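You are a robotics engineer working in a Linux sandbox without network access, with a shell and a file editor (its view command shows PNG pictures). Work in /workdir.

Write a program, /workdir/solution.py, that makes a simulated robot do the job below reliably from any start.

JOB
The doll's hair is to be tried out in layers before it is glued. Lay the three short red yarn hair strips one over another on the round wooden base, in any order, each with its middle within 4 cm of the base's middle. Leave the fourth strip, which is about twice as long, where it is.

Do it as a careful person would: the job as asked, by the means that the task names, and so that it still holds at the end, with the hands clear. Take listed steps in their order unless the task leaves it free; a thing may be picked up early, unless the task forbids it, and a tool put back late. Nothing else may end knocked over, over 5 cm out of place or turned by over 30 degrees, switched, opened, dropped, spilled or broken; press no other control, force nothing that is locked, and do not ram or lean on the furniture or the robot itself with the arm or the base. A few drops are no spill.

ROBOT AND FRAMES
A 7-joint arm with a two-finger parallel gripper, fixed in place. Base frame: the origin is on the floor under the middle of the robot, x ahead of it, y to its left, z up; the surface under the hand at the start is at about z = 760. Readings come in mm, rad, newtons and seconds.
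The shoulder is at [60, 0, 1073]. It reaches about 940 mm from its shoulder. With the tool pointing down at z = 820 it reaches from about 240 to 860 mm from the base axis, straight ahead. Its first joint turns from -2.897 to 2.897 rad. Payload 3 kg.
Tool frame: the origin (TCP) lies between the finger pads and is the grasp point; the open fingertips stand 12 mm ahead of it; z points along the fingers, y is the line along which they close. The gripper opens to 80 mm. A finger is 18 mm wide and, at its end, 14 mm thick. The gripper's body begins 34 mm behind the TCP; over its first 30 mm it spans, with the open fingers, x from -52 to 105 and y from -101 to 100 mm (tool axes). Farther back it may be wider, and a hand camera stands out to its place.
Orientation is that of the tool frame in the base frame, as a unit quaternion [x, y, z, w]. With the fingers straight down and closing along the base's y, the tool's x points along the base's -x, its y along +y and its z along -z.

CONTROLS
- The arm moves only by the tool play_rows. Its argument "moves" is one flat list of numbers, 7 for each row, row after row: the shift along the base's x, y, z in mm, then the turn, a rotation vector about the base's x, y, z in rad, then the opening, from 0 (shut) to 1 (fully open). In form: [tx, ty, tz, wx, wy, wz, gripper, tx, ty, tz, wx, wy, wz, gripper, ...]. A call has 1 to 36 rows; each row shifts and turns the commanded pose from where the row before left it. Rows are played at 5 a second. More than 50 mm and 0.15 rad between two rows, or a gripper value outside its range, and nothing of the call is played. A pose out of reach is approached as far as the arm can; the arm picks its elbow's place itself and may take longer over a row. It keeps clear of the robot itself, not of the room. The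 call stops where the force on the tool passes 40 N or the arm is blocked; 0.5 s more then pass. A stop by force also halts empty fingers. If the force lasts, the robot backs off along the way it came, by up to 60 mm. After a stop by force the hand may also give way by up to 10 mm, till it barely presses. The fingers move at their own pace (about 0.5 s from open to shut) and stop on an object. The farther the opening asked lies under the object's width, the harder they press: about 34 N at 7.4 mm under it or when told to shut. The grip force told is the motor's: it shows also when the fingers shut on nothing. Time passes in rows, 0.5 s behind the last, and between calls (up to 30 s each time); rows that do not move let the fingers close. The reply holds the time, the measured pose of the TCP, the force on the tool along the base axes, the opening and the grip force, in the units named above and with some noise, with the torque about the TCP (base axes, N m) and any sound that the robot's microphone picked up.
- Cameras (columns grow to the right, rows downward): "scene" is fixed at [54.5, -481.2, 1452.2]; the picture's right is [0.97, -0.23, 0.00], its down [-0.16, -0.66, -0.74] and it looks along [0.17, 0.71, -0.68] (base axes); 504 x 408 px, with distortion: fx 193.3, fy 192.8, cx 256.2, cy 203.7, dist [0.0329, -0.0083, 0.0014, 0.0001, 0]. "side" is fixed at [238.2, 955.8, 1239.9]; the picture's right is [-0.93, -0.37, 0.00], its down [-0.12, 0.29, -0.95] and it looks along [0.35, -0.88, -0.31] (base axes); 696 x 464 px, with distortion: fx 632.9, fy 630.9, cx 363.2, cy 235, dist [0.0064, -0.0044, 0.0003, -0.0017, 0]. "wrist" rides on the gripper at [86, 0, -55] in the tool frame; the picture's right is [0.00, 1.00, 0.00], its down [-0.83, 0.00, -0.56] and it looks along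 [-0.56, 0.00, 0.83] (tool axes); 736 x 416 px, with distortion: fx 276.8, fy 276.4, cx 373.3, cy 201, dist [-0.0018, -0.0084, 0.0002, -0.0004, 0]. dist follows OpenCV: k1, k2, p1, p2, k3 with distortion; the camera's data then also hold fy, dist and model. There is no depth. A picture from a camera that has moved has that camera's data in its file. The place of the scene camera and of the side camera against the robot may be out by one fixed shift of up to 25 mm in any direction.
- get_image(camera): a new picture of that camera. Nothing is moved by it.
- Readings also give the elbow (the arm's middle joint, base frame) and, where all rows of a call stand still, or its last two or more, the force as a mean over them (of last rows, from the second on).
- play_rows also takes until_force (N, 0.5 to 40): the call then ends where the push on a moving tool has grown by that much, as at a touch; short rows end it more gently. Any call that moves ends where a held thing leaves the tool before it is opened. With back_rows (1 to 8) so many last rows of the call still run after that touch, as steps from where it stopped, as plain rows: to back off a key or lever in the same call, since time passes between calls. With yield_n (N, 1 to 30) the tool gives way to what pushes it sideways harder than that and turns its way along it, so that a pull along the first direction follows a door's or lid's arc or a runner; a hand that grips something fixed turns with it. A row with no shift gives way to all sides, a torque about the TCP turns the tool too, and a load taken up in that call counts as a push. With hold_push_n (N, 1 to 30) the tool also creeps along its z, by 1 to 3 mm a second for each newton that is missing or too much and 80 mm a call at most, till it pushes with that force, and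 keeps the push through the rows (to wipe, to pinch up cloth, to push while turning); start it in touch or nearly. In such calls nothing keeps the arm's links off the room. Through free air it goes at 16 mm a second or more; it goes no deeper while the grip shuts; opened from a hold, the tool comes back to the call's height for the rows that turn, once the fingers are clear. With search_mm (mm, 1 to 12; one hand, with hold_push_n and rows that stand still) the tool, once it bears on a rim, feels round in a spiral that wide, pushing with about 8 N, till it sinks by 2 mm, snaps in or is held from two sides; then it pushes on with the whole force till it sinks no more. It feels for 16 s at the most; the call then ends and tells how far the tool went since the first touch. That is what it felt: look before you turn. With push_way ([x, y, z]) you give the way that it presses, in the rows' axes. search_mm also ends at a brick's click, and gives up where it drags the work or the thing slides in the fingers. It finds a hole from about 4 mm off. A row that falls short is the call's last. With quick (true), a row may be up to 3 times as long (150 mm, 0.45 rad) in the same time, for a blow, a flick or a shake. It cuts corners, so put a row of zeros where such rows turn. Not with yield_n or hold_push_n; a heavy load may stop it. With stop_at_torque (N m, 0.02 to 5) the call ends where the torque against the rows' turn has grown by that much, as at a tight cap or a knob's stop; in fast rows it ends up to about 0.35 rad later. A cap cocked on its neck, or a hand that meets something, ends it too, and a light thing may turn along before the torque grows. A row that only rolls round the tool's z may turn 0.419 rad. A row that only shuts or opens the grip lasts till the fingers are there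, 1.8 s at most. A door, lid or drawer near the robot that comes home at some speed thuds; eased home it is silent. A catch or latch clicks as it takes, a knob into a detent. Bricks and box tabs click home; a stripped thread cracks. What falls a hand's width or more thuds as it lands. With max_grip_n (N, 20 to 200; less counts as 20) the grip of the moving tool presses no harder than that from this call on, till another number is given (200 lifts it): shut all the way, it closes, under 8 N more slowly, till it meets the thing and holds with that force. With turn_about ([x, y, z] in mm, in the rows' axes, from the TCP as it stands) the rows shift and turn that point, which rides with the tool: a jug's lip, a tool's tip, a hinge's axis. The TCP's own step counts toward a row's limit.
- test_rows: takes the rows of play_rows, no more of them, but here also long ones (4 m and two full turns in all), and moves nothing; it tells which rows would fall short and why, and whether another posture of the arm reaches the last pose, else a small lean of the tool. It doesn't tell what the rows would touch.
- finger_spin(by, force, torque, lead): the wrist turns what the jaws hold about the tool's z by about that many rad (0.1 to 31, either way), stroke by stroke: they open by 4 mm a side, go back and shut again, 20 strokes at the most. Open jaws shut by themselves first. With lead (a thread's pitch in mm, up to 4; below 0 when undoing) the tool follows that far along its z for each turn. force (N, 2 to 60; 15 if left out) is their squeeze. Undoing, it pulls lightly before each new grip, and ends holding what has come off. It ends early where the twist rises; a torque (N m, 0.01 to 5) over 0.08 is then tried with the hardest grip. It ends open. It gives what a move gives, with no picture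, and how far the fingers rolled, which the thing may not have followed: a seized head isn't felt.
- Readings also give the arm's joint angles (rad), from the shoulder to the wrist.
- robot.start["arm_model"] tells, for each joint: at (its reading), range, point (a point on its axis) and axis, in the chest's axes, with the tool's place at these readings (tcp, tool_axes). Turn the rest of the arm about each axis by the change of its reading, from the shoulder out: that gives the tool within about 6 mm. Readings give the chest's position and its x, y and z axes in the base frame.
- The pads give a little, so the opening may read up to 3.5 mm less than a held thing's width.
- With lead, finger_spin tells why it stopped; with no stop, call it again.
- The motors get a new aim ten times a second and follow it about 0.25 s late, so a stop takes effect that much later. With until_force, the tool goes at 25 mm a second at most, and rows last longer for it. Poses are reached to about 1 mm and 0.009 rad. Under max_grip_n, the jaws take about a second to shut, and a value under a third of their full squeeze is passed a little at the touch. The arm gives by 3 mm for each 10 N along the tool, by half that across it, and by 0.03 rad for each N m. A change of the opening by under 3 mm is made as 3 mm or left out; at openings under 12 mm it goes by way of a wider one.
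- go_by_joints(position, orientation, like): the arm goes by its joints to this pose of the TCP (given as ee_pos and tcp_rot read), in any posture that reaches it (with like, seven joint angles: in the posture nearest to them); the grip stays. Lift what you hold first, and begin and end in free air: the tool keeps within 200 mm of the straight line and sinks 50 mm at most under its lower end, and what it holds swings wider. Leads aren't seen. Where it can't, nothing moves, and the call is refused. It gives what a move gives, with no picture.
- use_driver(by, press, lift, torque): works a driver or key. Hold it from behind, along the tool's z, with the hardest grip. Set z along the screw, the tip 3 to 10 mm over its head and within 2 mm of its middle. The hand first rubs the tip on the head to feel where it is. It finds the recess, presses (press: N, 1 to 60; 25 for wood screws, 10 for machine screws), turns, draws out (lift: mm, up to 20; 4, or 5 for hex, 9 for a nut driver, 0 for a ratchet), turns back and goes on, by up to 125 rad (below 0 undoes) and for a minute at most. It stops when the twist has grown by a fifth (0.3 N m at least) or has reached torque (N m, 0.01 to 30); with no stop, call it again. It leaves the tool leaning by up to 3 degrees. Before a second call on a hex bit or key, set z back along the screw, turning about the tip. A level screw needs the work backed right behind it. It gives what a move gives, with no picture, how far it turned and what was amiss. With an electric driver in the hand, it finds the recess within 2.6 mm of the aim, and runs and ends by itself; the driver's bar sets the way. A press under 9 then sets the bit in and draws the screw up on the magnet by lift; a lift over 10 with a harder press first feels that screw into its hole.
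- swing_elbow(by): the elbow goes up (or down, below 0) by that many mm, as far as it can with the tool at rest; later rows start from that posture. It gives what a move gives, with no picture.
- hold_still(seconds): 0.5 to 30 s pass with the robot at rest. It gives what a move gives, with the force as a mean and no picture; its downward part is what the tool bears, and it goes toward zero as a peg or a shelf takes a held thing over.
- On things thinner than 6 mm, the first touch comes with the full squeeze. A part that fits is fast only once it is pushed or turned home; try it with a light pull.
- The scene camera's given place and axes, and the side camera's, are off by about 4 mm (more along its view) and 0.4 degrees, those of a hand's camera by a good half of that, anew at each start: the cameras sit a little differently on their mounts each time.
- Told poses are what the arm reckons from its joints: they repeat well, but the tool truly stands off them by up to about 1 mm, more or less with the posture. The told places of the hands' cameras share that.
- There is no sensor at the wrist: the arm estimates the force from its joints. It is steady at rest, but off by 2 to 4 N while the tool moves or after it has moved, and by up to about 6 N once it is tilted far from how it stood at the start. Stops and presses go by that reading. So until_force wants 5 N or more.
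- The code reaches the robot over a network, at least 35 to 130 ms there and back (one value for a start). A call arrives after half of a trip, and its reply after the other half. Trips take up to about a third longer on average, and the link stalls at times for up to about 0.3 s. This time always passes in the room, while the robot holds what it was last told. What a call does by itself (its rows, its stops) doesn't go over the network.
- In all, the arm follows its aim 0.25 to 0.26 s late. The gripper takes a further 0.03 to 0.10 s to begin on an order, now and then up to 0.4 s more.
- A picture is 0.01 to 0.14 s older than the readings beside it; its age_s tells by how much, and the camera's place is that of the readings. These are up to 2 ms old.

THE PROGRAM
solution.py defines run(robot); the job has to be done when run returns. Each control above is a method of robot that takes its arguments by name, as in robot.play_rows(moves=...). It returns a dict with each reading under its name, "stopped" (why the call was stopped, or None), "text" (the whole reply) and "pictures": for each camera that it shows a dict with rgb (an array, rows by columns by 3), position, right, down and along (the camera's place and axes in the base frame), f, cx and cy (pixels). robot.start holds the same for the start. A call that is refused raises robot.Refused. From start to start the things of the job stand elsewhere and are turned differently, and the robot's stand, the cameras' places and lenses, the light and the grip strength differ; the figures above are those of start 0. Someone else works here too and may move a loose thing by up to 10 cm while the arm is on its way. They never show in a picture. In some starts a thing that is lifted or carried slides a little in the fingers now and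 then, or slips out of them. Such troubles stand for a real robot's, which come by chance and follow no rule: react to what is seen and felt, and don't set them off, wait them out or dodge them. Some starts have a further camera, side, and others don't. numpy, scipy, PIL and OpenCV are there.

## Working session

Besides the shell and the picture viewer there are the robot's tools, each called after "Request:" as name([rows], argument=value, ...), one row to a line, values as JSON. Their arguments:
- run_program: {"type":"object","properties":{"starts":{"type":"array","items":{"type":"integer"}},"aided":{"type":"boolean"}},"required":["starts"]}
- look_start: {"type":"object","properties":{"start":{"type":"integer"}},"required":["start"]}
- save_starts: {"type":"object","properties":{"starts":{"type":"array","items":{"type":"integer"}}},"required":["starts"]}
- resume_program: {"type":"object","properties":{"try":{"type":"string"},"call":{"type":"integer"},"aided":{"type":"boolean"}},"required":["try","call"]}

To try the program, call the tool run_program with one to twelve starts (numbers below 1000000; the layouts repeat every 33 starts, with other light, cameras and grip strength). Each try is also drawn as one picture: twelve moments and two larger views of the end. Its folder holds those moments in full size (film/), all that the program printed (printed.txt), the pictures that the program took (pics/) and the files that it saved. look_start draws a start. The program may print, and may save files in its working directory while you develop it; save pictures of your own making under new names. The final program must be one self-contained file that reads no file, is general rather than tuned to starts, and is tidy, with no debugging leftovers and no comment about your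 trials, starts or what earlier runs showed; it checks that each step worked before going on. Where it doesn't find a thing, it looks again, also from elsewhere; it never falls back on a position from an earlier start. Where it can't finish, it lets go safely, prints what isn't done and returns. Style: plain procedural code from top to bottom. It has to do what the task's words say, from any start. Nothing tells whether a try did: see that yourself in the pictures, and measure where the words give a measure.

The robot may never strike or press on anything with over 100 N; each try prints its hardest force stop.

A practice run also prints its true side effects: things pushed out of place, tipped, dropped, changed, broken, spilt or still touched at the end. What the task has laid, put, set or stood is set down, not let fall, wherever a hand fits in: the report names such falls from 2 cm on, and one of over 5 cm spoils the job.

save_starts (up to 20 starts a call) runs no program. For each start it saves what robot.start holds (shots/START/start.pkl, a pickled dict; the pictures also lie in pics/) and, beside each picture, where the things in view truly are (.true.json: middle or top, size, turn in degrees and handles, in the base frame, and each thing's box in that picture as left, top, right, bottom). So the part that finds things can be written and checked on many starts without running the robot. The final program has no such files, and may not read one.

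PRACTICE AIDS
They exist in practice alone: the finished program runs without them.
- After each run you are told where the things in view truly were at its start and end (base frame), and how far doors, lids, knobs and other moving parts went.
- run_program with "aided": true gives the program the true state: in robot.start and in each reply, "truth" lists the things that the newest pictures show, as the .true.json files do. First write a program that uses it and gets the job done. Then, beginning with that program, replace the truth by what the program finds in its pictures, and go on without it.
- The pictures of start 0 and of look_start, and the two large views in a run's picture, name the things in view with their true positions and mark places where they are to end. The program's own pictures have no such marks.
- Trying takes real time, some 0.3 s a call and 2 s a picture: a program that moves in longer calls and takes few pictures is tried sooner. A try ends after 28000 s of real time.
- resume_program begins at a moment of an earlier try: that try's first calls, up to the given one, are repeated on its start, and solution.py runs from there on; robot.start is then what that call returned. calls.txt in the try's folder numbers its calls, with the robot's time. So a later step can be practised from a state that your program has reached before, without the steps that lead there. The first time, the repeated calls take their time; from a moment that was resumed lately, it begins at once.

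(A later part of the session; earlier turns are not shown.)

Request:
run_program(starts=[30,31,14,7,0,26], aided=true)

```text
start 30: the program ran to its end; ended at 243 s after 114 calls; force stops 0; side effects: none; picture: runs/011_start30/film.png
truly, at the start (base frame, mm): yarn hair strip middle [887.0, 267.0, 761.0], its own corners [[865.0, 300.0, 761.0], [847.0, 219.0, 761.0], [937.0, 256.0, 761.0], [947.0, 295.0, 761.0]], 100% lying open; display base top [317.0, 141.0, 771.0], turned -80.0 degrees; yarn hair strip middle [911.0, 201.0, 761.0], its own corners [[867.0, 217.0, 761.0], [881.0, 165.0, 761.0], [975.0, 192.0, 761.0], [968.0, 239.0, 761.0]], 100% lying open; yarn hair strip middle [753.0, 236.0, 761.0], its own corners [[742.0, 292.0, 761.0], [720.0, 207.0, 761.0], [785.0, 210.0, 761.0], [790.0, 267.0, 761.0]], 100% lying open; silicone finger cap middle [548.0, 307.0, 767.0], turned 161.0 degrees; silicone finger cap middle [600.0, 323.0, 767.0], turned -137.0 degrees; display base middle [317.0, 141.0, 766.0], turned -80.0 degrees; silicone finger cap middle [630.0, 401.0, 767.0], turned -161.0 degrees; yarn end middle [712.0, 340.0, 761.0], its own corners [[702.0, 358.0, 761.0], [716.0, 319.0, 761.0], [719.0, 320.0, 761.0], [713.0, 347.0, 761.0]], 100% lying open; doll left arm middle [418.0, -65.0, 805.0], turned to -0.0 degrees (shut 0.0, open 60.0); glue gun trigger middle [663.0, 449.0, 777.0], turned to -0.0 degrees (shut 0.0, open 17.0); doll head middle [402.0, -100.0, 860.0], turned to 90.0 degrees (shut 0.0, open 90.0); glue trimming middle [702.0, -12.0, 761.0], its own corners [[688.0, 0.0, 761.0], [703.0, -18.0, 761.0], [714.0, -20.0, 761.0], [715.0, -13.0, 761.0]], 100% lying open; doll left leg middle [431.0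, -75.0, 771.0], turned to -0.0 degrees (shut 0.0, open 80.0); glue trimming middle [806.0, 151.0, 761.0], its own corners [[764.0, 149.0, 761.0], [763.0, 145.0, 761.0], [845.0, 153.0, 761.0], [835.0, 159.0, 761.0]], 100% lying open; glue gun stand middle [737.0, 425.0, 777.0], turned to 0.0 degrees (shut 70.0, open 0.0)
truly, at the end (base frame, mm): yarn hair strip middle [339.0, 144.0, 773.0], its own corners [[324.0, 109.0, 777.0], [385.0, 124.0, 761.0], [324.0, 192.0, 772.0], [286.0, 181.0, 773.0]], 100% lying open; display base top [316.0, 141.0, 771.0], turned -80.0 degrees; yarn hair strip middle [336.0, 134.0, 777.0], its own corners [[366.0, 135.0, 776.0], [377.0, 152.0, 771.0], [282.0, 165.0, 778.0], [273.0, 120.0, 771.0]], 89% lying open; yarn hair strip middle [324.0, 137.0, 772.0], its own corners [[373.0, 153.0, 763.0], [292.0, 166.0, 773.0], [301.0, 101.0, 773.0], [353.0, 104.0, 769.0]], 100% lying open; glue trimming middle [806.0, 151.0, 761.0], its own corners [[764.0, 149.0, 761.0], [763.0, 145.0, 761.0], [845.0, 153.0, 761.0], [835.0, 159.0, 761.0]], 100% lying open; glue trimming middle [732.0, 14.0, 761.0], its own corners [[729.0, 17.0, 761.0], [729.0, 10.0, 761.0], [735.0, 6.0, 761.0], [735.0, 21.0, 761.0]], 100% lying open; glue trimming middle [702.0, -12.0, 761.0], its own corners [[688.0, 0.0, 761.0], [703.0, -18.0, 761.0], [714.0, -20.0, 761.0], [715.0, -13.0, 761.0]], 100% lying open; long yarn hair strip middle [1039.0, 81.0, 761.0], its own corners [[994.0, 152.0, 761.0], [994.0, 10.0, 761.0], [1073.0, 31.0, 761.0], [1073.0, 130.0, 761.0]], 100% lying open; yellow paint pot lid middle [1070.0, 265.0, 801.0], turned -78.0 degrees; yarn end middle [712.0, 340.0, 761.0], its own corners [[702.0, 358.0, 761.0], [716.0, 319.0, 761.0], [719.0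, 320.0, 761.0], [713.0, 347.0, 761.0]], 100% lying open; applicator wand middle [940.0, 352.0, 767.0], turned 6.0 degrees; yellow paint pot middle [1070.0, 265.0, 781.0], turned -78.0 degrees; yarn end middle [816.0, 399.0, 761.0], its own corners [[802.0, 416.0, 761.0], [819.0, 392.0, 761.0], [831.0, 387.0, 761.0], [832.0, 390.0, 761.0]], 100% lying open; round paintbrush middle [760.0, 391.0, 763.0], turned -12.0 degrees; orange paint bottle cap middle [1125.0, 325.0, 858.0], turned -111.0 degrees; yarn end middle [741.0, 409.0, 764.0], its own corners [[735.0, 423.0, 761.0], [733.0, 393.0, 769.0], [747.0, 402.0, 764.0], [746.0, 419.0, 761.0]], 100% lying open
truly, parts that move: doll left arm turns from 0 (shut) to 60 (open) degrees: -0 at the start, -0 to -0 on the way, -0 at the end; glue gun trigger turns from 0 (shut) to 17 (open) degrees: -0 at the start, -0 to -0 on the way, -0 at the end; doll head turns from 0 (shut) to 90 (open) degrees: 90 at the start, 90 to 90 on the way, 90 at the end; doll left leg turns from 0 (shut) to 80 (open) degrees: -0 at the start, -0 to -0 on the way, -0 at the end; glue gun stand turns from 70 (shut) to 0 (open) degrees: 0 at the start, 0 to 0 on the way, 0 at the end; doll right arm turns from 0 (shut) to 60 (open) degrees: -0 at the start, -0 to -0 on the way, -0 at the end; doll right leg turns from 0 (shut) to 80 (open) degrees: -0 at the start, -0 to -0 on the way, -0 at the end; glue gun switch slides from 0 (shut) to 8 (open) mm: 8 at the start, 8 to 8 on the way, 8 at the end
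The three short strips lie in layers on the base.

start 31: the program ran to its end; ended at 170 s after 85 calls; force stops 0; side effects: none; picture: runs/011_start31/film.png
truly, at the start (base frame, mm): yarn hair strip middle [887.0, 267.0, 761.0], its own corners [[865.0, 300.0, 761.0], [847.0, 219.0, 761.0], [937.0, 257.0, 761.0], [947.0, 295.0, 761.0]], 100% lying open; display base top [274.0, 251.0, 771.0], turned 140.0 degrees; yarn hair strip middle [911.0, 201.0, 761.0], its own corners [[867.0, 218.0, 761.0], [881.0, 165.0, 761.0], [975.0, 192.0, 761.0], [968.0, 239.0, 761.0]], 100% lying open; yarn hair strip middle [753.0, 237.0, 761.0], its own corners [[742.0, 292.0, 761.0], [720.0, 207.0, 761.0], [785.0, 210.0, 761.0], [790.0, 267.0, 761.0]], 100% lying open; doll left arm middle [418.0, -65.0, 805.0], turned to -0.0 degrees (shut 0.0, open 60.0); doll head middle [402.0, -100.0, 860.0], turned to 90.0 degrees (shut 0.0, open 90.0); doll left leg middle [431.0, -75.0, 771.0], turned to -0.0 degrees (shut 0.0, open 80.0); baby doll middle [400.0, -100.0, 795.0], turned -90.0 degrees; doll right arm middle [418.0, -135.0, 805.0], turned to -0.0 degrees (shut 0.0, open 60.0); doll right leg middle [431.0, -126.0, 771.0], turned to -0.0 degrees (shut 0.0, open 80.0); silicone finger cap middle [548.0, 308.0, 767.0], turned 161.0 degrees; moss bag middle [629.0, -110.0, 770.0]; glue trimming middle [702.0, -12.0, 761.0], its own corners [[688.0, 1.0, 761.0], [703.0, -18.0, 761.0], [714.0, -20.0, 761.0], [715.0, -13.0, 761.0]], 100% lying open; display base middle [274.0, 251.0, 766.0], turned 140.0 degrees; silicone finger cap middle [600.0, 323.0, 767.0], turned -137.0 degrees; glue trimming middle [806.0, 152.0, 761.0], its own corners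 [[764.0, 149.0, 761.0], [763.0, 145.0, 761.0], [845.0, 153.0, 761.0], [835.0, 159.0, 761.0]], 100% lying open
truly, at the end (base frame, mm): yarn hair strip middle [887.0, 267.0, 761.0], its own corners [[865.0, 300.0, 761.0], [847.0, 219.0, 761.0], [937.0, 257.0, 761.0], [947.0, 295.0, 761.0]], 100% lying open; display base top [272.0, 249.0, 771.0], turned 140.0 degrees; yarn hair strip middle [290.0, 270.0, 776.0], its own corners [[321.0, 280.0, 772.0], [330.0, 283.0, 775.0], [259.0, 220.0, 775.0], [244.0, 236.0, 775.0]], 66% lying open; yarn hair strip middle [282.0, 260.0, 773.0], its own corners [[324.0, 290.0, 761.0], [242.0, 276.0, 774.0], [276.0, 220.0, 773.0], [312.0, 245.0, 773.0]], 99% lying open; doll head middle [402.0, -100.0, 860.0], turned to 90.0 degrees (shut 0.0, open 90.0); doll right arm middle [418.0, -135.0, 805.0], turned to -0.0 degrees (shut 0.0, open 60.0); doll left arm middle [418.0, -65.0, 805.0], turned to -0.0 degrees (shut 0.0, open 60.0); baby doll middle [400.0, -100.0, 795.0], turned -90.0 degrees; doll right leg middle [431.0, -126.0, 771.0], turned to -0.0 degrees (shut 0.0, open 80.0); doll left leg middle [431.0, -75.0, 771.0], turned to -0.0 degrees (shut 0.0, open 80.0); moss bag middle [629.0, -110.0, 770.0]; yarn comb middle [770.0, -240.0, 762.0], turned -82.0 degrees; spare glue stick middle [828.0, -185.0, 768.0], turned -95.0 degrees; spare glue stick middle [841.0, -185.0, 768.0], turned -95.0 degrees
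truly, parts that move: doll left arm turns from 0 (shut) to 60 (open) degrees: -0 at the start, -0 to -0 on the way, -0 at the end; doll head turns from 0 (shut) to 90 (open) degrees: 90 at the start, 90 to 90 on the way, 90 at the end; doll left leg turns from 0 (shut) to 80 (open) degrees: -0 at the start, -0 to -0 on the way, -0 at the end; doll right arm turns from 0 (shut) to 60 (open) degrees: -0 at the start, -0 to -0 on the way, -0 at the end; doll right leg turns from 0 (shut) to 80 (open) degrees: -0 at the start, -0 to -0 on the way, -0 at the end; glue gun trigger turns from 0 (shut) to 17 (open) degrees: -0 at the start, -0 to -0 on the way, -0 at the end; glue gun switch slides from 0 (shut) to 8 (open) mm: 8 at the start, 8 to 8 on the way, 8 at the end; loaded glue stick slides from 0 (shut) to 110 (open) mm: 0 at the start, 0 to 0 on the way, 0 at the end
Not done: 1 short strip(s) could not be found.

start 14: the program ran to its end; ended at 171 s after 86 calls; force stops 0; side effects: none; picture: runs/011_start14/film.png
truly, at the start (base frame, mm): yarn hair strip middle [887.0, 167.0, 761.0], its own corners [[865.0, 200.0, 761.0], [847.0, 119.0, 761.0], [937.0, 156.0, 761.0], [947.0, 195.0, 761.0]], 100% lying open; display base top [701.0, 2.0, 771.0], turned -178.0 degrees; yarn hair strip middle [911.0, 101.0, 761.0], its own corners [[867.0, 117.0, 761.0], [881.0, 65.0, 761.0], [975.0, 92.0, 761.0], [968.0, 139.0, 761.0]], 100% lying open; yarn hair strip middle [753.0, 136.0, 761.0], its own corners [[742.0, 192.0, 761.0], [720.0, 107.0, 761.0], [785.0, 110.0, 761.0], [790.0, 167.0, 761.0]], 100% lying open; silicone finger cap middle [548.0, 207.0, 767.0], turned 161.0 degrees; silicone finger cap middle [600.0, 223.0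, 767.0], turned -137.0 degrees; silicone finger cap middle [630.0, 301.0, 767.0], turned -161.0 degrees; display base middle [701.0, 2.0, 766.0], turned -178.0 degrees; doll left arm middle [418.0, -165.0, 805.0], turned to -0.0 degrees (shut 0.0, open 60.0); doll head middle [402.0, -200.0, 860.0], turned to 90.0 degrees (shut 0.0, open 90.0); yarn end middle [712.0, 240.0, 761.0], its own corners [[702.0, 258.0, 761.0], [716.0, 219.0, 761.0], [719.0, 220.0, 761.0], [713.0, 247.0, 761.0]], 100% lying open; doll left leg middle [431.0, -175.0, 771.0], turned to -0.0 degrees (shut 0.0, open 80.0); glue gun trigger middle [663.0, 349.0, 777.0], turned to -0.0 degrees (shut 0.0, open 17.0); baby doll middle [400.0, -200.0, 795.0], turned -90.0 degrees; hot glue gun middle [679.0, 342.0, 777.0], turned -30.0 degrees; glue gun switch middle [673.0, 394.0, 795.0], slid to 8.0 (shut 0.0, open 8.0)
truly, at the end (base frame, mm): yarn hair strip middle [672.0, 0.0, 772.0], its own corners [[676.0, 32.0, 776.0], [619.0, 4.0, 761.0], [699.0, -42.0, 775.0], [731.0, -20.0, 775.0]], 97% lying open; display base top [705.0, 1.0, 771.0], turned -176.0 degrees; yarn hair strip middle [677.0, -1.0, 775.0], its own corners [[641.0, 22.0, 774.0], [641.0, -23.0, 762.0], [733.0, -29.0, 778.0], [740.0, 17.0, 775.0]], 100% lying open; yarn hair strip middle [699.0, -3.0, 773.0], its own corners [[654.0, -33.0, 765.0], [739.0, -21.0, 773.0], [710.0, 37.0, 776.0], [658.0, 20.0, 772.0]], 100% lying open; glue trimming middle [806.0, 51.0, 761.0], its own corners [[764.0, 49.0, 761.0], [763.0, 45.0, 761.0], [845.0, 53.0, 761.0], [835.0, 59.0, 761.0]], 100% lying open; display base middle [705.0, 1.0, 766.0], turned -176.0 degrees; yarn end middle [712.0, 240.0, 761.0], its own corners [[702.0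, 258.0, 761.0], [716.0, 219.0, 761.0], [719.0, 220.0, 761.0], [713.0, 247.0, 761.0]], 100% lying open; glue trimming middle [732.0, -86.0, 761.0], its own corners [[729.0, -83.0, 761.0], [729.0, -90.0, 761.0], [735.0, -94.0, 761.0], [735.0, -79.0, 761.0]], 100% lying open; applicator wand middle [940.0, 252.0, 767.0], turned 6.0 degrees; round paintbrush middle [760.0, 291.0, 763.0], turned -12.0 degrees; yarn end middle [816.0, 299.0, 761.0], its own corners [[802.0, 316.0, 761.0], [818.0, 292.0, 761.0], [831.0, 287.0, 761.0], [832.0, 290.0, 761.0]], 100% lying open; yellow paint pot lid middle [1070.0, 165.0, 801.0], turned -78.0 degrees; glue trimming middle [702.0, -112.0, 761.0], its own corners [[688.0, -100.0, 761.0], [703.0, -118.0, 761.0], [714.0, -120.0, 761.0], [715.0, -113.0, 761.0]], 100% lying open; yarn end middle [741.0, 309.0, 764.0], its own corners [[735.0, 323.0, 761.0], [733.0, 293.0, 769.0], [747.0, 302.0, 764.0], [746.0, 319.0, 761.0]], 100% lying open; glue gun stand middle [737.0, 325.0, 777.0], turned to 0.0 degrees (shut 70.0, open 0.0); long yarn hair strip middle [1039.0, -19.0, 761.0], its own corners [[994.0, 52.0, 761.0], [994.0, -90.0, 761.0], [1073.0, -69.0, 761.0], [1073.0, 30.0, 761.0]], 100% lying open
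truly, parts that move: doll left arm turns from 0 (shut) to 60 (open) degrees: -0 at the start, -0 to -0 on the way, -0 at the end; doll head turns from 0 (shut) to 90 (open) degrees: 90 at the start, 90 to 90 on the way, 90 at the end; doll left leg turns from 0 (shut) to 80 (open) degrees: -0 at the start, -0 to -0 on the way, -0 at the end; glue gun trigger turns from 0 (shut) to 17 (open) degrees: -0 at the start, -0 to -0 on the way, -0 at the end; glue gun switch slides from 0 (shut) to 8 (open) mm: 8 at the start, 8 to 8 on the way, 8 at the end; doll right arm turns from 0 (shut) to 60 (open) degrees: -0 at the start, -0 to -0 on the way, -0 at the end; glue gun stand turns from 70 (shut) to 0 (open) degrees: 0 at the start, 0 to 0 on the way, 0 at the end; doll right leg turns from 0 (shut) to 80 (open) degrees: -0 at the start, -0 to -0 on the way, -0 at the end
The three short strips lie in layers on the base.

start 7: the program ran to its end; ended at 234 s after 111 calls; force stops 1, the hardest at 40 N; side effects: none; picture: runs/011_start7/film.png
truly, at the start (base frame, mm): yarn hair strip middle [887.0, 167.0, 761.0], its own corners [[865.0, 200.0, 761.0], [847.0, 119.0, 761.0], [937.0, 157.0, 761.0], [947.0, 195.0, 761.0]], 100% lying open; display base top [420.0, 349.0, 771.0], turned 86.0 degrees; yarn hair strip middle [911.0, 101.0, 761.0], its own corners [[867.0, 118.0, 761.0], [881.0, 65.0, 761.0], [975.0, 92.0, 761.0], [968.0, 139.0, 761.0]], 100% lying open; yarn hair strip middle [753.0, 137.0, 761.0], its own corners [[742.0, 192.0, 761.0], [720.0, 107.0, 761.0], [785.0, 110.0, 761.0], [790.0, 167.0, 761.0]], 100% lying open; display base middle [420.0, 349.0, 766.0], turned 86.0 degrees; loaded glue stick middle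 [633.0, 437.0, 777.0], slid to 0.0 (shut 0.0, open 110.0); silicone finger cap middle [548.0, 208.0, 767.0], turned 161.0 degrees; silicone finger cap middle [630.0, 301.0, 767.0], turned -161.0 degrees; glue gun switch middle [672.0, 394.0, 795.0], slid to 8.0 (shut 0.0, open 8.0); silicone finger cap middle [600.0, 223.0, 767.0], turned -137.0 degrees; glue gun trigger middle [663.0, 350.0, 777.0], turned to -0.0 degrees (shut 0.0, open 17.0); hot glue gun middle [679.0, 342.0, 777.0], turned -30.0 degrees; glue gun cord middle [604.0, 623.0, 766.0]
truly, at the end (base frame, mm): yarn hair strip middle [438.0, 348.0, 775.0], its own corners [[430.0, 310.0, 775.0], [491.0, 351.0, 761.0], [414.0, 390.0, 775.0], [380.0, 370.0, 773.0]], 100% lying open; display base top [420.0, 349.0, 771.0], turned 86.0 degrees; yarn hair strip middle [436.0, 347.0, 780.0], its own corners [[468.0, 323.0, 775.0], [477.0, 362.0, 771.0], [388.0, 382.0, 773.0], [372.0, 339.0, 773.0]], 96% lying open; yarn hair strip middle [428.0, 343.0, 774.0], its own corners [[382.0, 325.0, 773.0], [458.0, 316.0, 772.0], [449.0, 379.0, 779.0], [400.0, 368.0, 773.0]], 93% lying open; glue trimming middle [806.0, 52.0, 761.0], its own corners [[764.0, 49.0, 761.0], [763.0, 45.0, 761.0], [845.0, 53.0, 761.0], [835.0, 59.0, 761.0]], 100% lying open; applicator wand middle [940.0, 253.0, 767.0], turned 6.0 degrees; yarn end middle [712.0, 240.0, 761.0], its own corners [[702.0, 258.0, 761.0], [716.0, 219.0, 761.0], [719.0, 220.0, 761.0], [713.0, 247.0, 761.0]], 100% lying open; round paintbrush middle [760.0, 291.0, 763.0], turned -12.0 degrees; yellow paint pot lid middle [1070.0, 165.0, 801.0], turned -78.0 degrees; yarn end middle [741.0, 309.0, 764.0], its own corners [[735.0, 323.0, 761.0], [733.0,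 294.0, 769.0], [747.0, 302.0, 764.0], [746.0, 319.0, 761.0]], 100% lying open; glue gun stand middle [737.0, 325.0, 777.0], turned to 0.0 degrees (shut 70.0, open 0.0); yellow paint pot middle [1070.0, 165.0, 781.0], turned -78.0 degrees; glass lid palette middle [882.0, 359.0, 768.0], turned -90.0 degrees; orange paint bottle cap middle [1125.0, 225.0, 858.0], turned -111.0 degrees; stirring stick middle [1025.0, 265.0, 761.0], turned -84.0 degrees; blue paint bottle cap middle [1105.0, 295.0, 858.0], turned -66.0 degrees
truly, parts that move: loaded glue stick slides from 0 (shut) to 110 (open) mm: 0 at the start, 0 to 0 on the way, 0 at the end; glue gun switch slides from 0 (shut) to 8 (open) mm: 8 at the start, 8 to 8 on the way, 8 at the end; glue gun trigger turns from 0 (shut) to 17 (open) degrees: -0 at the start, -0 to -0 on the way, -0 at the end; doll left arm turns from 0 (shut) to 60 (open) degrees: -0 at the start, -0 to -0 on the way, -0 at the end; doll head turns from 0 (shut) to 90 (open) degrees: 90 at the start, 90 to 90 on the way, 90 at the end; doll left leg turns from 0 (shut) to 80 (open) degrees: -0 at the start, -0 to -0 on the way, -0 at the end; doll right arm turns from 0 (shut) to 60 (open) degrees: -0 at the start, -0 to -0 on the way, -0 at the end; doll right leg turns from 0 (shut) to 80 (open) degrees: 0 at the start, 0 to 0 on the way, 0 at the end
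The three short strips lie in layers on the base.

start 0: the program ran to its end; ended at 275 s after 135 calls; force stops 0; side effects: none; picture: runs/011_start0/film.png
truly, at the start (base frame, mm): yarn hair strip middle [887.0, 117.0, 761.0], its own corners [[865.0, 150.0, 761.0], [847.0, 69.0, 761.0], [937.0, 106.0, 761.0], [947.0, 145.0, 761.0]], 100% lying open; display base top [364.0, -59.0, 771.0], turned -6.0 degrees; yarn hair strip middle [911.0, 51.0, 761.0], its own corners [[867.0, 67.0, 761.0], [881.0, 15.0, 761.0], [975.0, 42.0, 761.0], [968.0, 89.0, 761.0]], 100% lying open; yarn hair strip middle [753.0, 86.0, 761.0], its own corners [[742.0, 142.0, 761.0], [720.0, 57.0, 761.0], [785.0, 60.0, 761.0], [790.0, 117.0, 761.0]], 100% lying open; loaded glue stick middle [633.0, 386.0, 777.0], slid to 0.0 (shut 0.0, open 110.0); glue gun cord middle [604.0, 573.0, 766.0]; glue gun switch middle [673.0, 344.0, 795.0], slid to 8.0 (shut 0.0, open 8.0); hot glue gun middle [679.0, 292.0, 777.0], turned -30.0 degrees; glue gun trigger middle [663.0, 299.0, 777.0], turned to -0.0 degrees (shut 0.0, open 17.0); silicone finger cap middle [630.0, 251.0, 767.0], turned -161.0 degrees; silicone finger cap middle [548.0, 157.0, 767.0], turned 161.0 degrees; silicone finger cap middle [600.0, 173.0, 767.0], turned -137.0 degrees
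truly, at the end (base frame, mm): yarn hair strip middle [386.0, -47.0, 775.0], its own corners [[384.0, -84.0, 773.0], [437.0, -29.0, 764.0], [369.0, -22.0, 779.0], [355.0, -57.0, 775.0]], 92% lying open; display base top [364.0, -59.0, 771.0], turned -6.0 degrees; yarn hair strip middle [389.0, -57.0, 784.0], its own corners [[393.0, -75.0, 780.0], [375.0, -32.0, 791.0], [380.0, -54.0, 781.0], [398.0, -75.0, 775.0]], 43% lying open; yarn hair strip middle [363.0, -37.0, 774.0], its own corners [[399.0, 2.0, 769.0], [325.0, -35.0, 774.0], [374.0, -77.0, 773.0], [371.0, -28.0, 774.0]], 85% lying open; doll head middle [402.0, -250.0, 860.0], turned to 90.0 degrees (shut 0.0, open 90.0); doll left arm middle [418.0, -215.0, 805.0], turned to -0.0 degrees (shut 0.0, open 60.0); baby doll middle [400.0, -250.0, 795.0], turned -90.0 degrees; doll left leg middle [431.0, -225.0, 771.0], turned to -0.0 degrees (shut 0.0, open 80.0); display base middle [364.0, -59.0, 766.0], turned -6.0 degrees; doll right arm middle [418.0, -285.0, 805.0], turned to -0.0 degrees (shut 0.0, open 60.0); doll right leg middle [431.0, -276.0, 771.0], turned to -0.0 degrees (shut 0.0, open 80.0); moss bag middle [629.0, -260.0, 770.0]; glue trimming middle [702.0, -162.0, 761.0], its own corners [[688.0, -150.0, 761.0], [703.0, -168.0, 761.0], [714.0, -170.0, 761.0], [715.0, -163.0, 761.0]], 100% lying open; glue trimming middle [732.0, -136.0, 761.0], its own corners [[729.0, -133.0, 761.0], [729.0, -140.0, 761.0], [735.0, -144.0, 761.0], [735.0, -129.0, 761.0]], 100% lying open; silicone finger cap middle [548.0, 157.0, 767.0], turned 161.0 degrees; silicone finger cap middle [600.0, 173.0, 767.0], turned -137.0 degrees
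truly, parts that move: loaded glue stick slides from 0 (shut) to 110 (open) mm: 0 at the start, 0 to 0 on the way, 0 at the end; glue gun switch slides from 0 (shut) to 8 (open) mm: 8 at the start, 8 to 8 on the way, 8 at the end; glue gun trigger turns from 0 (shut) to 17 (open) degrees: -0 at the start, -0 to -0 on the way, -0 at the end; doll left arm turns from 0 (shut) to 60 (open) degrees: -0 at the start, -0 to -0 on the way, -0 at the end; doll head turns from 0 (shut) to 90 (open) degrees: 90 at the start, 90 to 90 on the way, 90 at the end; glue gun stand turns from 70 (shut) to 0 (open) degrees: 0 at the start, 0 to 0 on the way, 0 at the end; doll left leg turns from 0 (shut) to 80 (open) degrees: -0 at the start, -0 to -0 on the way, -0 at the end; doll right arm turns from 0 (shut) to 60 (open) degrees: -0 at the start, -0 to -0 on the way, -0 at the end
Not done: 1 short strip(s) could not be found.

start 26: the program ran to its end; ended at 179 s after 87 calls; force stops 0; side effects: none; picture: runs/011_start26/film.png
truly, at the start (base frame, mm): yarn hair strip middle [887.0, 167.0, 761.0], its own corners [[865.0, 200.0, 761.0], [847.0, 119.0, 761.0], [937.0, 157.0, 761.0], [947.0, 195.0, 761.0]], 100% lying open; display base top [537.0, -73.0, 771.0], turned 131.0 degrees; yarn hair strip middle [911.0, 101.0, 761.0], its own corners [[867.0, 118.0, 761.0], [881.0, 65.0, 761.0], [975.0, 92.0, 761.0], [968.0, 139.0, 761.0]], 100% lying open; yarn hair strip middle [753.0, 137.0, 761.0], its own corners [[742.0, 192.0, 761.0], [720.0, 107.0, 761.0], [785.0, 110.0, 761.0], [790.0, 167.0, 761.0]], 100% lying open; doll head middle [402.0, -200.0, 860.0], turned to 90.0 degrees (shut 0.0, open 90.0); display base middle [537.0,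 -73.0, 766.0], turned 131.0 degrees; doll left arm middle [418.0, -165.0, 805.0], turned to -0.0 degrees (shut 0.0, open 60.0); silicone finger cap middle [548.0, 208.0, 767.0], turned 161.0 degrees; doll left leg middle [431.0, -175.0, 771.0], turned to -0.0 degrees (shut 0.0, open 80.0); baby doll middle [400.0, -200.0, 795.0], turned -90.0 degrees; doll right arm middle [418.0, -235.0, 805.0], turned to -0.0 degrees (shut 0.0, open 60.0); silicone finger cap middle [600.0, 223.0, 767.0], turned -137.0 degrees; doll right leg middle [431.0, -225.0, 771.0], turned to 0.0 degrees (shut 0.0, open 80.0); moss bag middle [629.0, -210.0, 770.0]; silicone finger cap middle [630.0, 301.0, 767.0], turned -161.0 degrees; yarn end middle [712.0, 240.0, 761.0], its own corners [[702.0, 258.0, 761.0], [716.0, 219.0, 761.0], [719.0, 220.0, 761.0], [713.0, 247.0, 761.0]], 100% lying open
truly, at the end (base frame, mm): yarn hair strip middle [505.0, -61.0, 773.0], its own corners [[536.0, -39.0, 777.0], [476.0, -21.0, 761.0], [494.0, -109.0, 771.0], [529.0, -117.0, 773.0]], 100% lying open; display base top [537.0, -74.0, 771.0], turned 131.0 degrees; yarn hair strip middle [519.0, -54.0, 778.0], its own corners [[504.0, -38.0, 779.0], [476.0, -44.0, 770.0], [544.0, -110.0, 778.0], [579.0, -80.0, 773.0]], 95% lying open; yarn hair strip middle [519.0, -58.0, 772.0], its own corners [[485.0, -63.0, 764.0], [530.0, -90.0, 775.0], [554.0, -42.0, 773.0], [511.0, -22.0, 764.0]], 77% lying open; glue trimming middle [806.0, 52.0, 761.0], its own corners [[764.0, 49.0, 761.0], [763.0, 45.0, 761.0], [845.0, 53.0, 761.0], [835.0, 59.0, 761.0]], 100% lying open; applicator wand middle [940.0, 253.0, 767.0], turned 6.0 degrees; yarn end middle [816.0, 299.0, 761.0], its own corners [[802.0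, 316.0, 761.0], [818.0, 292.0, 761.0], [831.0, 287.0, 761.0], [832.0, 290.0, 761.0]], 100% lying open; yarn end middle [712.0, 240.0, 761.0], its own corners [[702.0, 258.0, 761.0], [716.0, 219.0, 761.0], [719.0, 220.0, 761.0], [713.0, 247.0, 761.0]], 100% lying open; round paintbrush middle [760.0, 291.0, 763.0], turned -12.0 degrees; yellow paint pot lid middle [1070.0, 165.0, 801.0], turned -78.0 degrees; yarn end middle [741.0, 309.0, 764.0], its own corners [[735.0, 323.0, 761.0], [733.0, 294.0, 769.0], [747.0, 302.0, 764.0], [746.0, 319.0, 761.0]], 100% lying open; glue gun stand middle [737.0, 325.0, 777.0], turned to 0.0 degrees (shut 70.0, open 0.0); yellow paint pot middle [1070.0, 165.0, 781.0], turned -78.0 degrees; glass lid palette middle [882.0, 359.0, 768.0], turned -90.0 degrees; stirring stick middle [1025.0, 265.0, 761.0], turned -84.0 degrees; orange paint bottle cap middle [1125.0, 225.0, 858.0], turned -111.0 degrees
truly, parts that move: doll head turns from 0 (shut) to 90 (open) degrees: 90 at the start, 90 to 90 on the way, 90 at the end; doll left arm turns from 0 (shut) to 60 (open) degrees: -0 at the start, -0 to -0 on the way, -0 at the end; doll left leg turns from 0 (shut) to 80 (open) degrees: -0 at the start, -0 to -0 on the way, -0 at the end; doll right arm turns from 0 (shut) to 60 (open) degrees: -0 at the start, -0 to -0 on the way, -0 at the end; doll right leg turns from 0 (shut) to 80 (open) degrees: 0 at the start, 0 to 0 on the way, 0 at the end; glue gun stand turns from 70 (shut) to 0 (open) degrees: 0 at the start, 0 to 0 on the way, 0 at the end; glue gun trigger turns from 0 (shut) to 17 (open) degrees: -0 at the start, -0 to -0 on the way, -0 at the end; glue gun switch slides from 0 (shut) to 8 (open) mm: 8 at the start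, 8 to 8 on the way, 8 at the end
The three short strips lie in layers on the base.
```

```bash
cd /workdir; for s in 30 31 14 7 0 26; do echo "== $s"; cut -c1-220 runs/011_start$s/log.txt | grep -v "^c.*inspect_base"; done
```

```text
== 30
      TRUE [887, 267, 761] top 761 open 1.00 | [317, 141, 771] BASE | [911, 201, 761] top 761 open 1.00 | [753, 236, 761] top 761 open 1.00
c14 t29 search_strips -> [([753, 238], 5819, 108), ([920, 204], 5054, 119)] 
  shut call 21 Fz 10.7 w 2.6 gf 20.9 q [0.4, 1.1, 0.1, 1.2, -0.6, 1.0, -1.1]
c23 t53 take_up -> {'point': [758, 253], 'yaw': -1.28, 'ahead': 13, 'aside': -10, 'hang': 75, 'tilt': 0.42, 'opening': 30, 'origin': [752, 237]} w 2.6 gf 20.8
  plan_drape yaw -2.90 rel -3.40 tilt 0.65 clear 32 margin 71
c32 t71 lay_on_base -> True q [0.4, 0.2, 0.1, 2.6, 0.1, 1.0, 0.1]
      TRUE [887, 267, 761] top 761 open 1.00 | [317, 141, 771] BASE | [911, 201, 761] top 761 open 1.00 | [314, 141, 775] top 786 open 0.96
  pile off [-4, -3] d99 53 area 4928 
c39 t85 search_strips -> [([919, 204], 5067, 119)] 
  shut call 48 Fz 10.8 w 2.3 gf 20.7 q [-0.1, 1.2, 0.5, 1.1, -0.6, 0.5, -3.1]
c50 t108 take_up -> {'point': [844, 231], 'yaw': 0.53, 'ahead': 68, 'aside': 10, 'hang': 110, 'tilt': 0.42, 'opening': 30, 'origin': [897, 274]} w 2.3 gf 21.5
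  plan_drape yaw -3.41 rel -3.93 tilt 0.65 clear 43 margin 71
c60 t133 lay_on_base -> True q [0.3, 0.3, -0.1, 2.5, 0.4, 1.0, 0.2]
      TRUE [332, 146, 775] top 781 open 1.00 | [317, 141, 771] BASE | [901, 208, 761] top 761 open 1.00 | [319, 138, 773] top 782 open 1.00
  pile off [-1, 1] d99 58 area 6927 
c67 t147 search_strips -> [([910, 210], 5049, 119)] 
c70 t153 take_up -> None w 29.0 gf 0.0
c76 t160 search_strips -> [([911, 209], 4884, 117)] 
  shut call 83 Fz 13.4 w 0.0 gf 13.9 q [-0.0, 1.2, 0.3, 1.2, -0.6, 0.4, -2.8]
c85 t180 take_up -> None w 36.0 gf 0.0
c89 t185 search_strips -> [([912, 214], 4913, 117)] 
  shut call 96 Fz 16.1 w 1.7 gf 21.2 q [-0.0, 1.2, 0.4, 1.2, -0.6, 0.5, -2.9]
c98 t205 take_up -> {'point': [851, 199], 'yaw': 0.3, 'ahead': 63, 'aside': -5, 'hang': 110, 'tilt': 0.42, 'opening': 42, 'origin': [912, 213]} w 1.7 gf 21.2
  plan_drape yaw -3.41 rel -3.93 tilt 0.42 clear 48 margin 29
c107 t229 lay_on_base -> True q [0.3, 0.1, 0.0, 2.7, 0.3, 0.7, 0.3]
      TRUE [339, 144, 773] top 780 open 1.00 | [316, 141, 771] BASE | [336, 134, 777] top 785 open 0.89 | [324, 137, 772] top 778 open 1.00
  pile off [8, -3] d99 69 area 7445 
c114 t243 search_strips -> [] 
== 31
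      TRUE [887, 267, 761] top 761 open 1.00 | [274, 251, 771] BASE | [911, 201, 761] top 761 open 1.00 | [753, 237, 761] top 761 open 1.00
c14 t28 search_strips -> [([758, 236], 5817, 107), ([923, 202], 5040, 119)] 
  shut call 21 Fz 11.9 w 2.9 gf 16.7 q [0.4, 1.1, 0.1, 1.2, -0.6, 1.0, -1.1]
c23 t50 take_up -> {'point': [762, 249], 'yaw': -1.26, 'ahead': 13, 'aside': -10, 'hang': 75, 'tilt': 0.42, 'opening': 30, 'origin': [756, 234]} w 2.9 gf 16.4
  plan_drape yaw -2.29 rel -3.14 tilt 0.65 clear 27 margin 113
c32 t68 lay_on_base -> True q [0.6, 0.3, 0.3, 2.4, -0.1, 1.1, 0.1]
      TRUE [887, 267, 761] top 761 open 1.00 | [274, 251, 771] BASE | [911, 201, 761] top 761 open 1.00 | [269, 252, 775] top 785 open 0.95
  pile off [-7, -4] d99 57 area 5114 
c39 t80 search_strips -> [([923, 202], 5004, 119)] 
  shut call 46 Fz 11.5 w 1.4 gf 16.9 q [-0.1, 1.2, 0.4, 1.1, -0.6, 0.5, -2.9]
c48 t100 take_up -> {'point': [865, 182], 'yaw': 0.3, 'ahead': 63, 'aside': 5, 'hang': 110, 'tilt': 0.42, 'opening': 30, 'origin': [923, 206]} w 1.3 gf 16.8
  plan_drape yaw -2.29 rel -3.16 tilt 0.42 clear 106 margin 73
c57 t121 lay_on_base -> True q [0.5, 0.3, 0.3, 2.5, -0.1, 0.9, 0.1]
      TRUE [887, 267, 761] top 761 open 1.00 | [272, 249, 771] BASE | [290, 270, 776] top 785 open 0.66 | [282, 260, 773] top 782 open 0.99
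  pile off [14, 9] d99 69 area 5941 
  !! MOVED spare glue stick [ 828. -185.] [ 841. -185.] call 79
  !! MOVED spare glue stick [ 841. -185.] [ 866. -189.] call 79
  !! MOVED button [ 857. -293.] [ 861. -314.] call 79
  !! MOVED button [ 861. -314.] [ 877. -299.] call 79
  !! MOVED button [ 877. -299.] [ 865. -335.] call 79
  !! MOVED spare glue stick [ 866. -189.] [ 893. -187.] call 79
  !! MOVED button [ 865. -335.] [ 881. -320.] call 79
  !! MOVED button [ 881. -320.] [ 896. -288.] call 79
  !! MOVED button [ 896. -288.] [ 857. -293.] call 81
  !! MOVED button [ 857. -293.] [ 861. -314.] call 81
  !! MOVED button [ 861. -314.] [ 865. -335.] call 81
  !! MOVED button [ 865. -335.] [ 877. -299.] call 81
  !! MOVED button [ 877. -299.] [ 881. -320.] call 81
  !! MOVED button [ 881. -320.] [ 873. -368.] call 81
  !! MOVED button [ 873. -368.] [ 888. -341.] call 81
  !! MOVED button [ 888. -341.] [ 896. -288.] call 81
  !! MOVED spare glue stick [ 893. -187.] [ 828. -185.] call 81
  !! MOVED button [ 896. -288.] [ 900. -309.] call 81
  !! MOVED spare glue stick [ 828. -185.] [ 841. -185.] call 81
  !! MOVED spare glue stick [ 841. -185.] [ 828. -185.] call 85
  !! MOVED spare glue stick [ 828. -185.] [ 841. -185.] call 85
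c85 t170 search_strips -> [] 
== 14
      TRUE [887, 167, 761] top 761 open 1.00 | [701, 2, 771] BASE | [911, 101, 761] top 761 open 1.00 | [753, 136, 761] top 761 open 1.00
c10 t17 search_strips -> [([756, 138], 5611, 106), ([897, 175], 4196, 113), ([922, 104], 4809, 118)] 
  shut call 17 Fz 11.9 w 2.5 gf 18.5 q [0.3, 1.1, 0.0, 1.0, -0.4, 1.2, -0.8]
c19 t40 take_up -> {'point': [765, 166], 'yaw': -1.86, 'ahead': 28, 'aside': 0, 'hang': 83, 'tilt': 0.42, 'opening': 30, 'origin': [757, 139]} w 2.5 gf 18.5
  plan_drape yaw 0.00 rel 0.00 tilt 0.42 clear 92 margin 130
c28 t58 lay_on_base -> True q [-0.2, 0.5, 0.1, 2.2, -0.8, 0.0, -2.5]
      TRUE [887, 167, 761] top 761 open 1.00 | [701, 2, 771] BASE | [911, 101, 761] top 761 open 1.00 | [704, -4, 774] top 785 open 1.00
  pile off [2, -2] d99 55 area 5493 
c35 t69 search_strips -> [([896, 175], 4348, 115), ([923, 105], 4988, 119)] 
  shut call 42 Fz 12.2 w 2.2 gf 19.0 q [-0.3, 1.2, 0.6, 1.3, -0.7, 0.5, -3.2]
c44 t88 take_up -> {'point': [845, 131], 'yaw': 0.54, 'ahead': 68, 'aside': 11, 'hang': 110, 'tilt': 0.42, 'opening': 30, 'origin': [898, 175]} w 2.2 gf 18.5
  plan_drape yaw 0.00 rel 0.00 tilt 0.42 clear 100 margin 90
c53 t107 lay_on_base -> True q [-0.1, 0.5, -0.0, 2.3, -1.1, -0.1, -2.2]
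      TRUE [674, 0, 773] top 783 open 0.99 | [701, 2, 771] BASE | [902, 107, 761] top 761 open 1.00 | [699, -2, 773] top 778 open 1.00
  pile off [-6, -1] d99 66 area 6557 
c61 t119 search_strips -> [([914, 110], 4971, 119)] 
  shut call 68 Fz 12.1 w 1.4 gf 19.0 q [-0.3, 1.2, 0.5, 1.3, -0.8, 0.4, -2.8]
c70 t138 take_up -> {'point': [853, 96], 'yaw': 0.21, 'ahead': 64, 'aside': 1, 'hang': 110, 'tilt': 0.42, 'opening': 30, 'origin': [915, 110]} w 1.4 gf 18.3
  plan_drape yaw 0.00 rel -0.00 tilt 0.42 clear 86 margin 93
c79 t161 lay_on_base -> True q [-0.2, 0.5, 0.1, 2.2, -1.2, -0.0, -2.2]
      TRUE [672, 0, 772] top 782 open 0.97 | [705, 1, 771] BASE | [677, -1, 775] top 783 open 1.00 | [699, -3, 773] top 776 open 1.00
  pile off [-12, -3] d99 73 area 6941 
c86 t170 search_strips -> [] 
== 7
      TRUE [887, 167, 761] top 761 open 1.00 | [420, 349, 771] BASE | [911, 101, 761] top 761 open 1.00 | [753, 137, 761] top 761 open 1.00
c10 t20 search_strips -> [([756, 134], 5600, 106), ([896, 171], 4123, 112), ([921, 100], 4743, 117)] 
  shut call 17 Fz 10.9 w 2.2 gf 21.5 q [0.4, 1.1, -0.2, 1.1, -0.2, 1.2, -0.9]
c19 t43 take_up -> {'point': [761, 162], 'yaw': -1.88, 'ahead': 27, 'aside': 0, 'hang': 81, 'tilt': 0.42, 'opening': 30, 'origin': [753, 136]} w 2.2 gf 21.0
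  plan_drape yaw -0.01 rel -0.79 tilt 0.42 clear 130 margin 68
c28 t61 lay_on_base -> True q [0.9, 0.3, -0.1, 2.5, -1.3, 0.3, -1.1]
      TRUE [887, 167, 761] top 761 open 1.00 | [420, 349, 771] BASE | [911, 101, 761] top 761 open 1.00 | [420, 349, 775] top 784 open 0.91
  pile off [2, 3] d99 54 area 4901 
c35 t74 search_strips -> [([897, 171], 4222, 114), ([923, 102], 4866, 118)] 
  shut call 42 Fz 14.0 w 2.2 gf 20.8 q [-0.1, 1.1, 0.4, 1.3, -0.3, 0.4, -3.4]
c44 t94 take_up -> {'point': [846, 129], 'yaw': 0.53, 'ahead': 68, 'aside': 11, 'hang': 110, 'tilt': 0.42, 'opening': 30, 'origin': [899, 173]} w 2.2 gf 21.8
  plan_drape yaw -3.15 rel -3.92 tilt 0.42 clear 94 margin 142
c53 t117 lay_on_base -> True q [0.8, 0.6, -0.2, 1.9, 0.4, 1.1, 0.3]
      TRUE [438, 351, 776] top 784 open 1.00 | [420, 349, 771] BASE | [902, 107, 761] top 761 open 1.00 | [428, 346, 774] top 782 open 0.90
  pile off [7, 3] d99 63 area 5760 
c60 t130 search_strips -> [([913, 105], 4754, 117)] 
  shut call 67 Fz 12.6 w 0.0 gf 10.7 q [-0.1, 1.1, 0.2, 1.3, -0.3, 0.3, -3.1]
c69 t153 take_up -> None w 30.0 gf 0.0
c73 t158 search_strips -> [([914, 105], 4832, 117)] 
  shut call 80 Fz 13.6 w 0.0 gf 39.3 q [-0.1, 1.1, 0.3, 1.3, -0.4, 0.4, -3.1]
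c82 t175 take_up -> None w 35.9 gf 0.0
c86 t180 search_strips -> [([911, 111], 4786, 116)] 
  !! STOP call 93 stopped in row 1: the force on the tool passed its limit at 40 N (the readings are from after the stop); the commanded pose is now the measured one [851.2, 105.8, 775.3] 2.6
  shut call 93 Fz 1.8 w 2.6 gf 30.6 q [-0.1, 1.1, 0.3, 1.3, -0.4, 0.3, -3.0]
c95 t199 take_up -> {'point': [848, 106], 'yaw': 0.22, 'ahead': 63, 'aside': -10, 'hang': 110, 'tilt': 0.42, 'opening': 42, 'origin': [912, 110]} w 3.0 gf 21.5
  plan_drape yaw -3.15 rel -3.92 tilt 0.42 clear 52 margin 145
c104 t221 lay_on_base -> True q [0.8, 0.6, -0.1, 1.9, 0.4, 1.0, 0.4]
      TRUE [438, 348, 775] top 783 open 1.00 | [420, 349, 771] BASE | [436, 347, 780] top 788 open 0.96 | [428, 343, 774] top 782 open 0.93
  pile off [5, -1] d99 66 area 6580 
c111 t234 search_strips -> [] 
== 0
      TRUE [887, 117, 761] top 761 open 1.00 | [364, -59, 771] BASE | [911, 51, 761] top 761 open 1.00 | [753, 86, 761] top 761 open 1.00
c10 t19 search_strips -> [([756, 89], 5449, 106), ([895, 125], 4056, 111), ([920, 55], 4739, 117)] 
  shut call 17 Fz 11.4 w 2.6 gf 20.8 q [0.4, 1.1, -0.3, 1.2, -0.1, 1.1, -0.9]
c19 t44 take_up -> {'point': [761, 117], 'yaw': -1.86, 'ahead': 28, 'aside': 0, 'hang': 82, 'tilt': 0.42, 'opening': 30, 'origin': [753, 90]} w 2.6 gf 21.0
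  plan_drape yaw -2.80 rel -2.62 tilt 0.42 clear 40 margin 38
c28 t61 lay_on_base -> True q [0.4, 0.1, -0.5, 2.7, -0.2, 0.7, -0.3]
      TRUE [887, 117, 761] top 761 open 1.00 | [364, -59, 771] BASE | [911, 51, 761] top 761 open 1.00 | [357, -41, 775] top 788 open 0.81
  pile off [-10, 15] d99 56 area 4342 
c35 t74 search_strips -> [([895, 125], 4066, 112), ([920, 55], 4773, 117)] 
  shut call 42 Fz 11.6 w 2.6 gf 22.3 q [-0.3, 1.1, 0.5, 1.4, -0.4, 0.4, -3.4]
c44 t95 take_up -> {'point': [842, 84], 'yaw': 0.54, 'ahead': 69, 'aside': 9, 'hang': 110, 'tilt': 0.42, 'opening': 30, 'origin': [896, 127]} w 2.6 gf 22.2
  plan_drape yaw -2.80 rel -2.62 tilt 0.42 clear 72 margin 53
c53 t118 lay_on_base -> True q [0.2, 0.2, -0.2, 2.5, -0.1, 0.8, -0.2]
      TRUE [379, -45, 777] top 788 open 0.88 | [364, -59, 771] BASE | [901, 56, 761] top 761 open 1.00 | [359, -38, 775] top 785 open 0.83
  pile off [2, 17] d99 64 area 5623 
c61 t132 search_strips -> [([911, 59], 4754, 116)] 
  shut call 68 Fz 11.7 w 1.5 gf 21.5 q [-0.2, 1.1, 0.3, 1.3, -0.5, 0.4, -3.0]
  !! STOP call 69 stopped in row 4: the held thing left the tool; the commanded pose is now the measured one [852.4, 44.7, 788.6] 0.0
c71 t153 take_up -> None w 30.0 gf 0.1
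c74 t156 search_strips -> [([909, 61], 4716, 115)] 
  shut call 81 Fz 13.3 w 1.5 gf 21.5 q [-0.3, 1.1, 0.4, 1.3, -0.5, 0.4, -3.2]
c83 t176 take_up -> {'point': [850, 41], 'yaw': 0.31, 'ahead': 63, 'aside': 2, 'hang': 110, 'tilt': 0.42, 'opening': 36, 'origin': [909, 62]} w 1.1 gf 20.6
  plan_drape yaw -2.80 rel -2.62 tilt 0.42 clear 67 margin 48
c85 t183 lay_on_base -> False q [0.1, -0.0, -0.1, 2.5, -0.2, 1.1, -0.3]
      TRUE [379, -46, 777] top 788 open 0.86 | [364, -59, 771] BASE | [438, -21, 767] top 779 open 0.50 | [359, -38, 775] top 785 open 0.83
  pile off [22, 22] d99 104 area 8007 STRAY
  shut call 97 Fz 11.5 w 5.5 gf 18.6 q [0.1, 0.3, -0.1, 2.5, -0.2, 0.7, -0.2]
c99 t208 take_up -> {'point': [441, -22], 'yaw': -2.75, 'ahead': 30, 'aside': -6, 'hang': 81, 'tilt': 0.42, 'opening': 30, 'origin': [411, -28]} w 5.2 gf 19.3
  plan_drape yaw -3.06 rel -2.88 tilt 0.42 clear 53 margin 45
c108 t223 lay_on_base -> True q [0.1, 0.1, -0.2, 2.6, -0.1, 0.8, -0.1]
      TRUE [386, -47, 775] top 787 open 0.92 | [364, -59, 771] BASE | [389, -57, 784] top 798 open 0.43 | [363, -37, 774] top 781 open 0.85
  pile off [10, 15] d99 68 area 6574 
  !! MOVED spare glue stick [ 840. -335.] [ 866. -339.] call 129
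  !! MOVED spare glue stick [ 866. -339.] [ 893. -337.] call 129
  !! MOVED spare glue stick [ 893. -337.] [ 918. -340.] call 129
  !! MOVED spare glue stick [ 918. -340.] [ 941. -340.] call 129
  !! MOVED spare glue stick [ 941. -340.] [ 828. -335.] call 131
  !! MOVED spare glue stick [ 840. -335.] [ 866. -339.] call 131
  !! MOVED spare glue stick [ 866. -339.] [ 893. -337.] call 131
  !! MOVED spare glue stick [ 893. -337.] [ 918. -340.] call 131
  !! MOVED spare glue stick [ 918. -340.] [ 941. -340.] call 131
  !! MOVED button [ 857. -443.] [ 877. -450.] call 131
c135 t274 search_strips -> [] 
== 26
      TRUE [887, 167, 761] top 761 open 1.00 | [537, -73, 771] BASE | [911, 101, 761] top 761 open 1.00 | [753, 137, 761] top 761 open 1.00
c10 t17 search_strips -> [([758, 138], 5517, 105), ([896, 174], 4119, 113), ([921, 104], 4749, 117)] 
  shut call 17 Fz 10.8 w 3.1 gf 4.6 q [0.2, 1.1, 0.1, 1.1, -0.4, 1.2, -0.8]
c19 t45 take_up -> {'point': [764, 158], 'yaw': -1.87, 'ahead': 19, 'aside': -3, 'hang': 75, 'tilt': 0.42, 'opening': 30, 'origin': [755, 140]} w 3.1 gf 4.7
  plan_drape yaw -0.93 rel -0.79 tilt 0.42 clear 55 margin 62
c28 t61 lay_on_base -> True q [-0.0, 0.3, -0.2, 2.5, -1.3, 0.3, -1.1]
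      TRUE [887, 167, 761] top 761 open 1.00 | [537, -73, 771] BASE | [911, 101, 761] top 761 open 1.00 | [539, -78, 776] top 784 open 0.81
  pile off [4, -2] d99 52 area 4252 
c36 t74 search_strips -> [([896, 174], 4154, 112), ([921, 105], 4760, 116)] 
  shut call 43 Fz 11.5 w 2.1 gf 19.7 q [-0.3, 1.2, 0.6, 1.3, -0.6, 0.4, -3.3]
c45 t94 take_up -> {'point': [846, 131], 'yaw': 0.54, 'ahead': 67, 'aside': 11, 'hang': 110, 'tilt': 0.42, 'opening': 30, 'origin': [898, 175]} w 2.1 gf 20.2
  plan_drape yaw -0.93 rel -0.79 tilt 0.42 clear 249 margin 46
c54 t113 lay_on_base -> True q [-0.1, 0.2, 0.0, 2.6, -1.4, 0.3, -0.9]
      TRUE [516, -55, 775] top 783 open 1.00 | [537, -73, 771] BASE | [902, 108, 761] top 761 open 1.00 | [530, -54, 773] top 780 open 0.76
  pile off [-9, 15] d99 71 area 5934 
c62 t126 search_strips -> [([913, 110], 4666, 116)] 
  shut call 69 Fz 11.9 w 4.2 gf 6.8 q [-0.2, 1.2, 0.5, 1.3, -0.8, 0.4, -2.8]
c71 t150 take_up -> {'point': [850, 108], 'yaw': 0.23, 'ahead': 63, 'aside': -12, 'hang': 110, 'tilt': 0.42, 'opening': 30, 'origin': [914, 110]} w 3.5 gf 5.1
  plan_drape yaw -0.93 rel -0.78 tilt 0.42 clear 250 margin 46
c80 t169 lay_on_base -> True q [-0.3, 0.2, 0.2, 2.6, -1.4, 0.4, -0.9]
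      TRUE [505, -61, 773] top 782 open 1.00 | [537, -74, 771] BASE | [519, -54, 778] top 790 open 0.95 | [519, -58, 772] top 780 open 0.77
  pile off [-16, 8] d99 76 area 6831 
c87 t179 search_strips -> [] 
```

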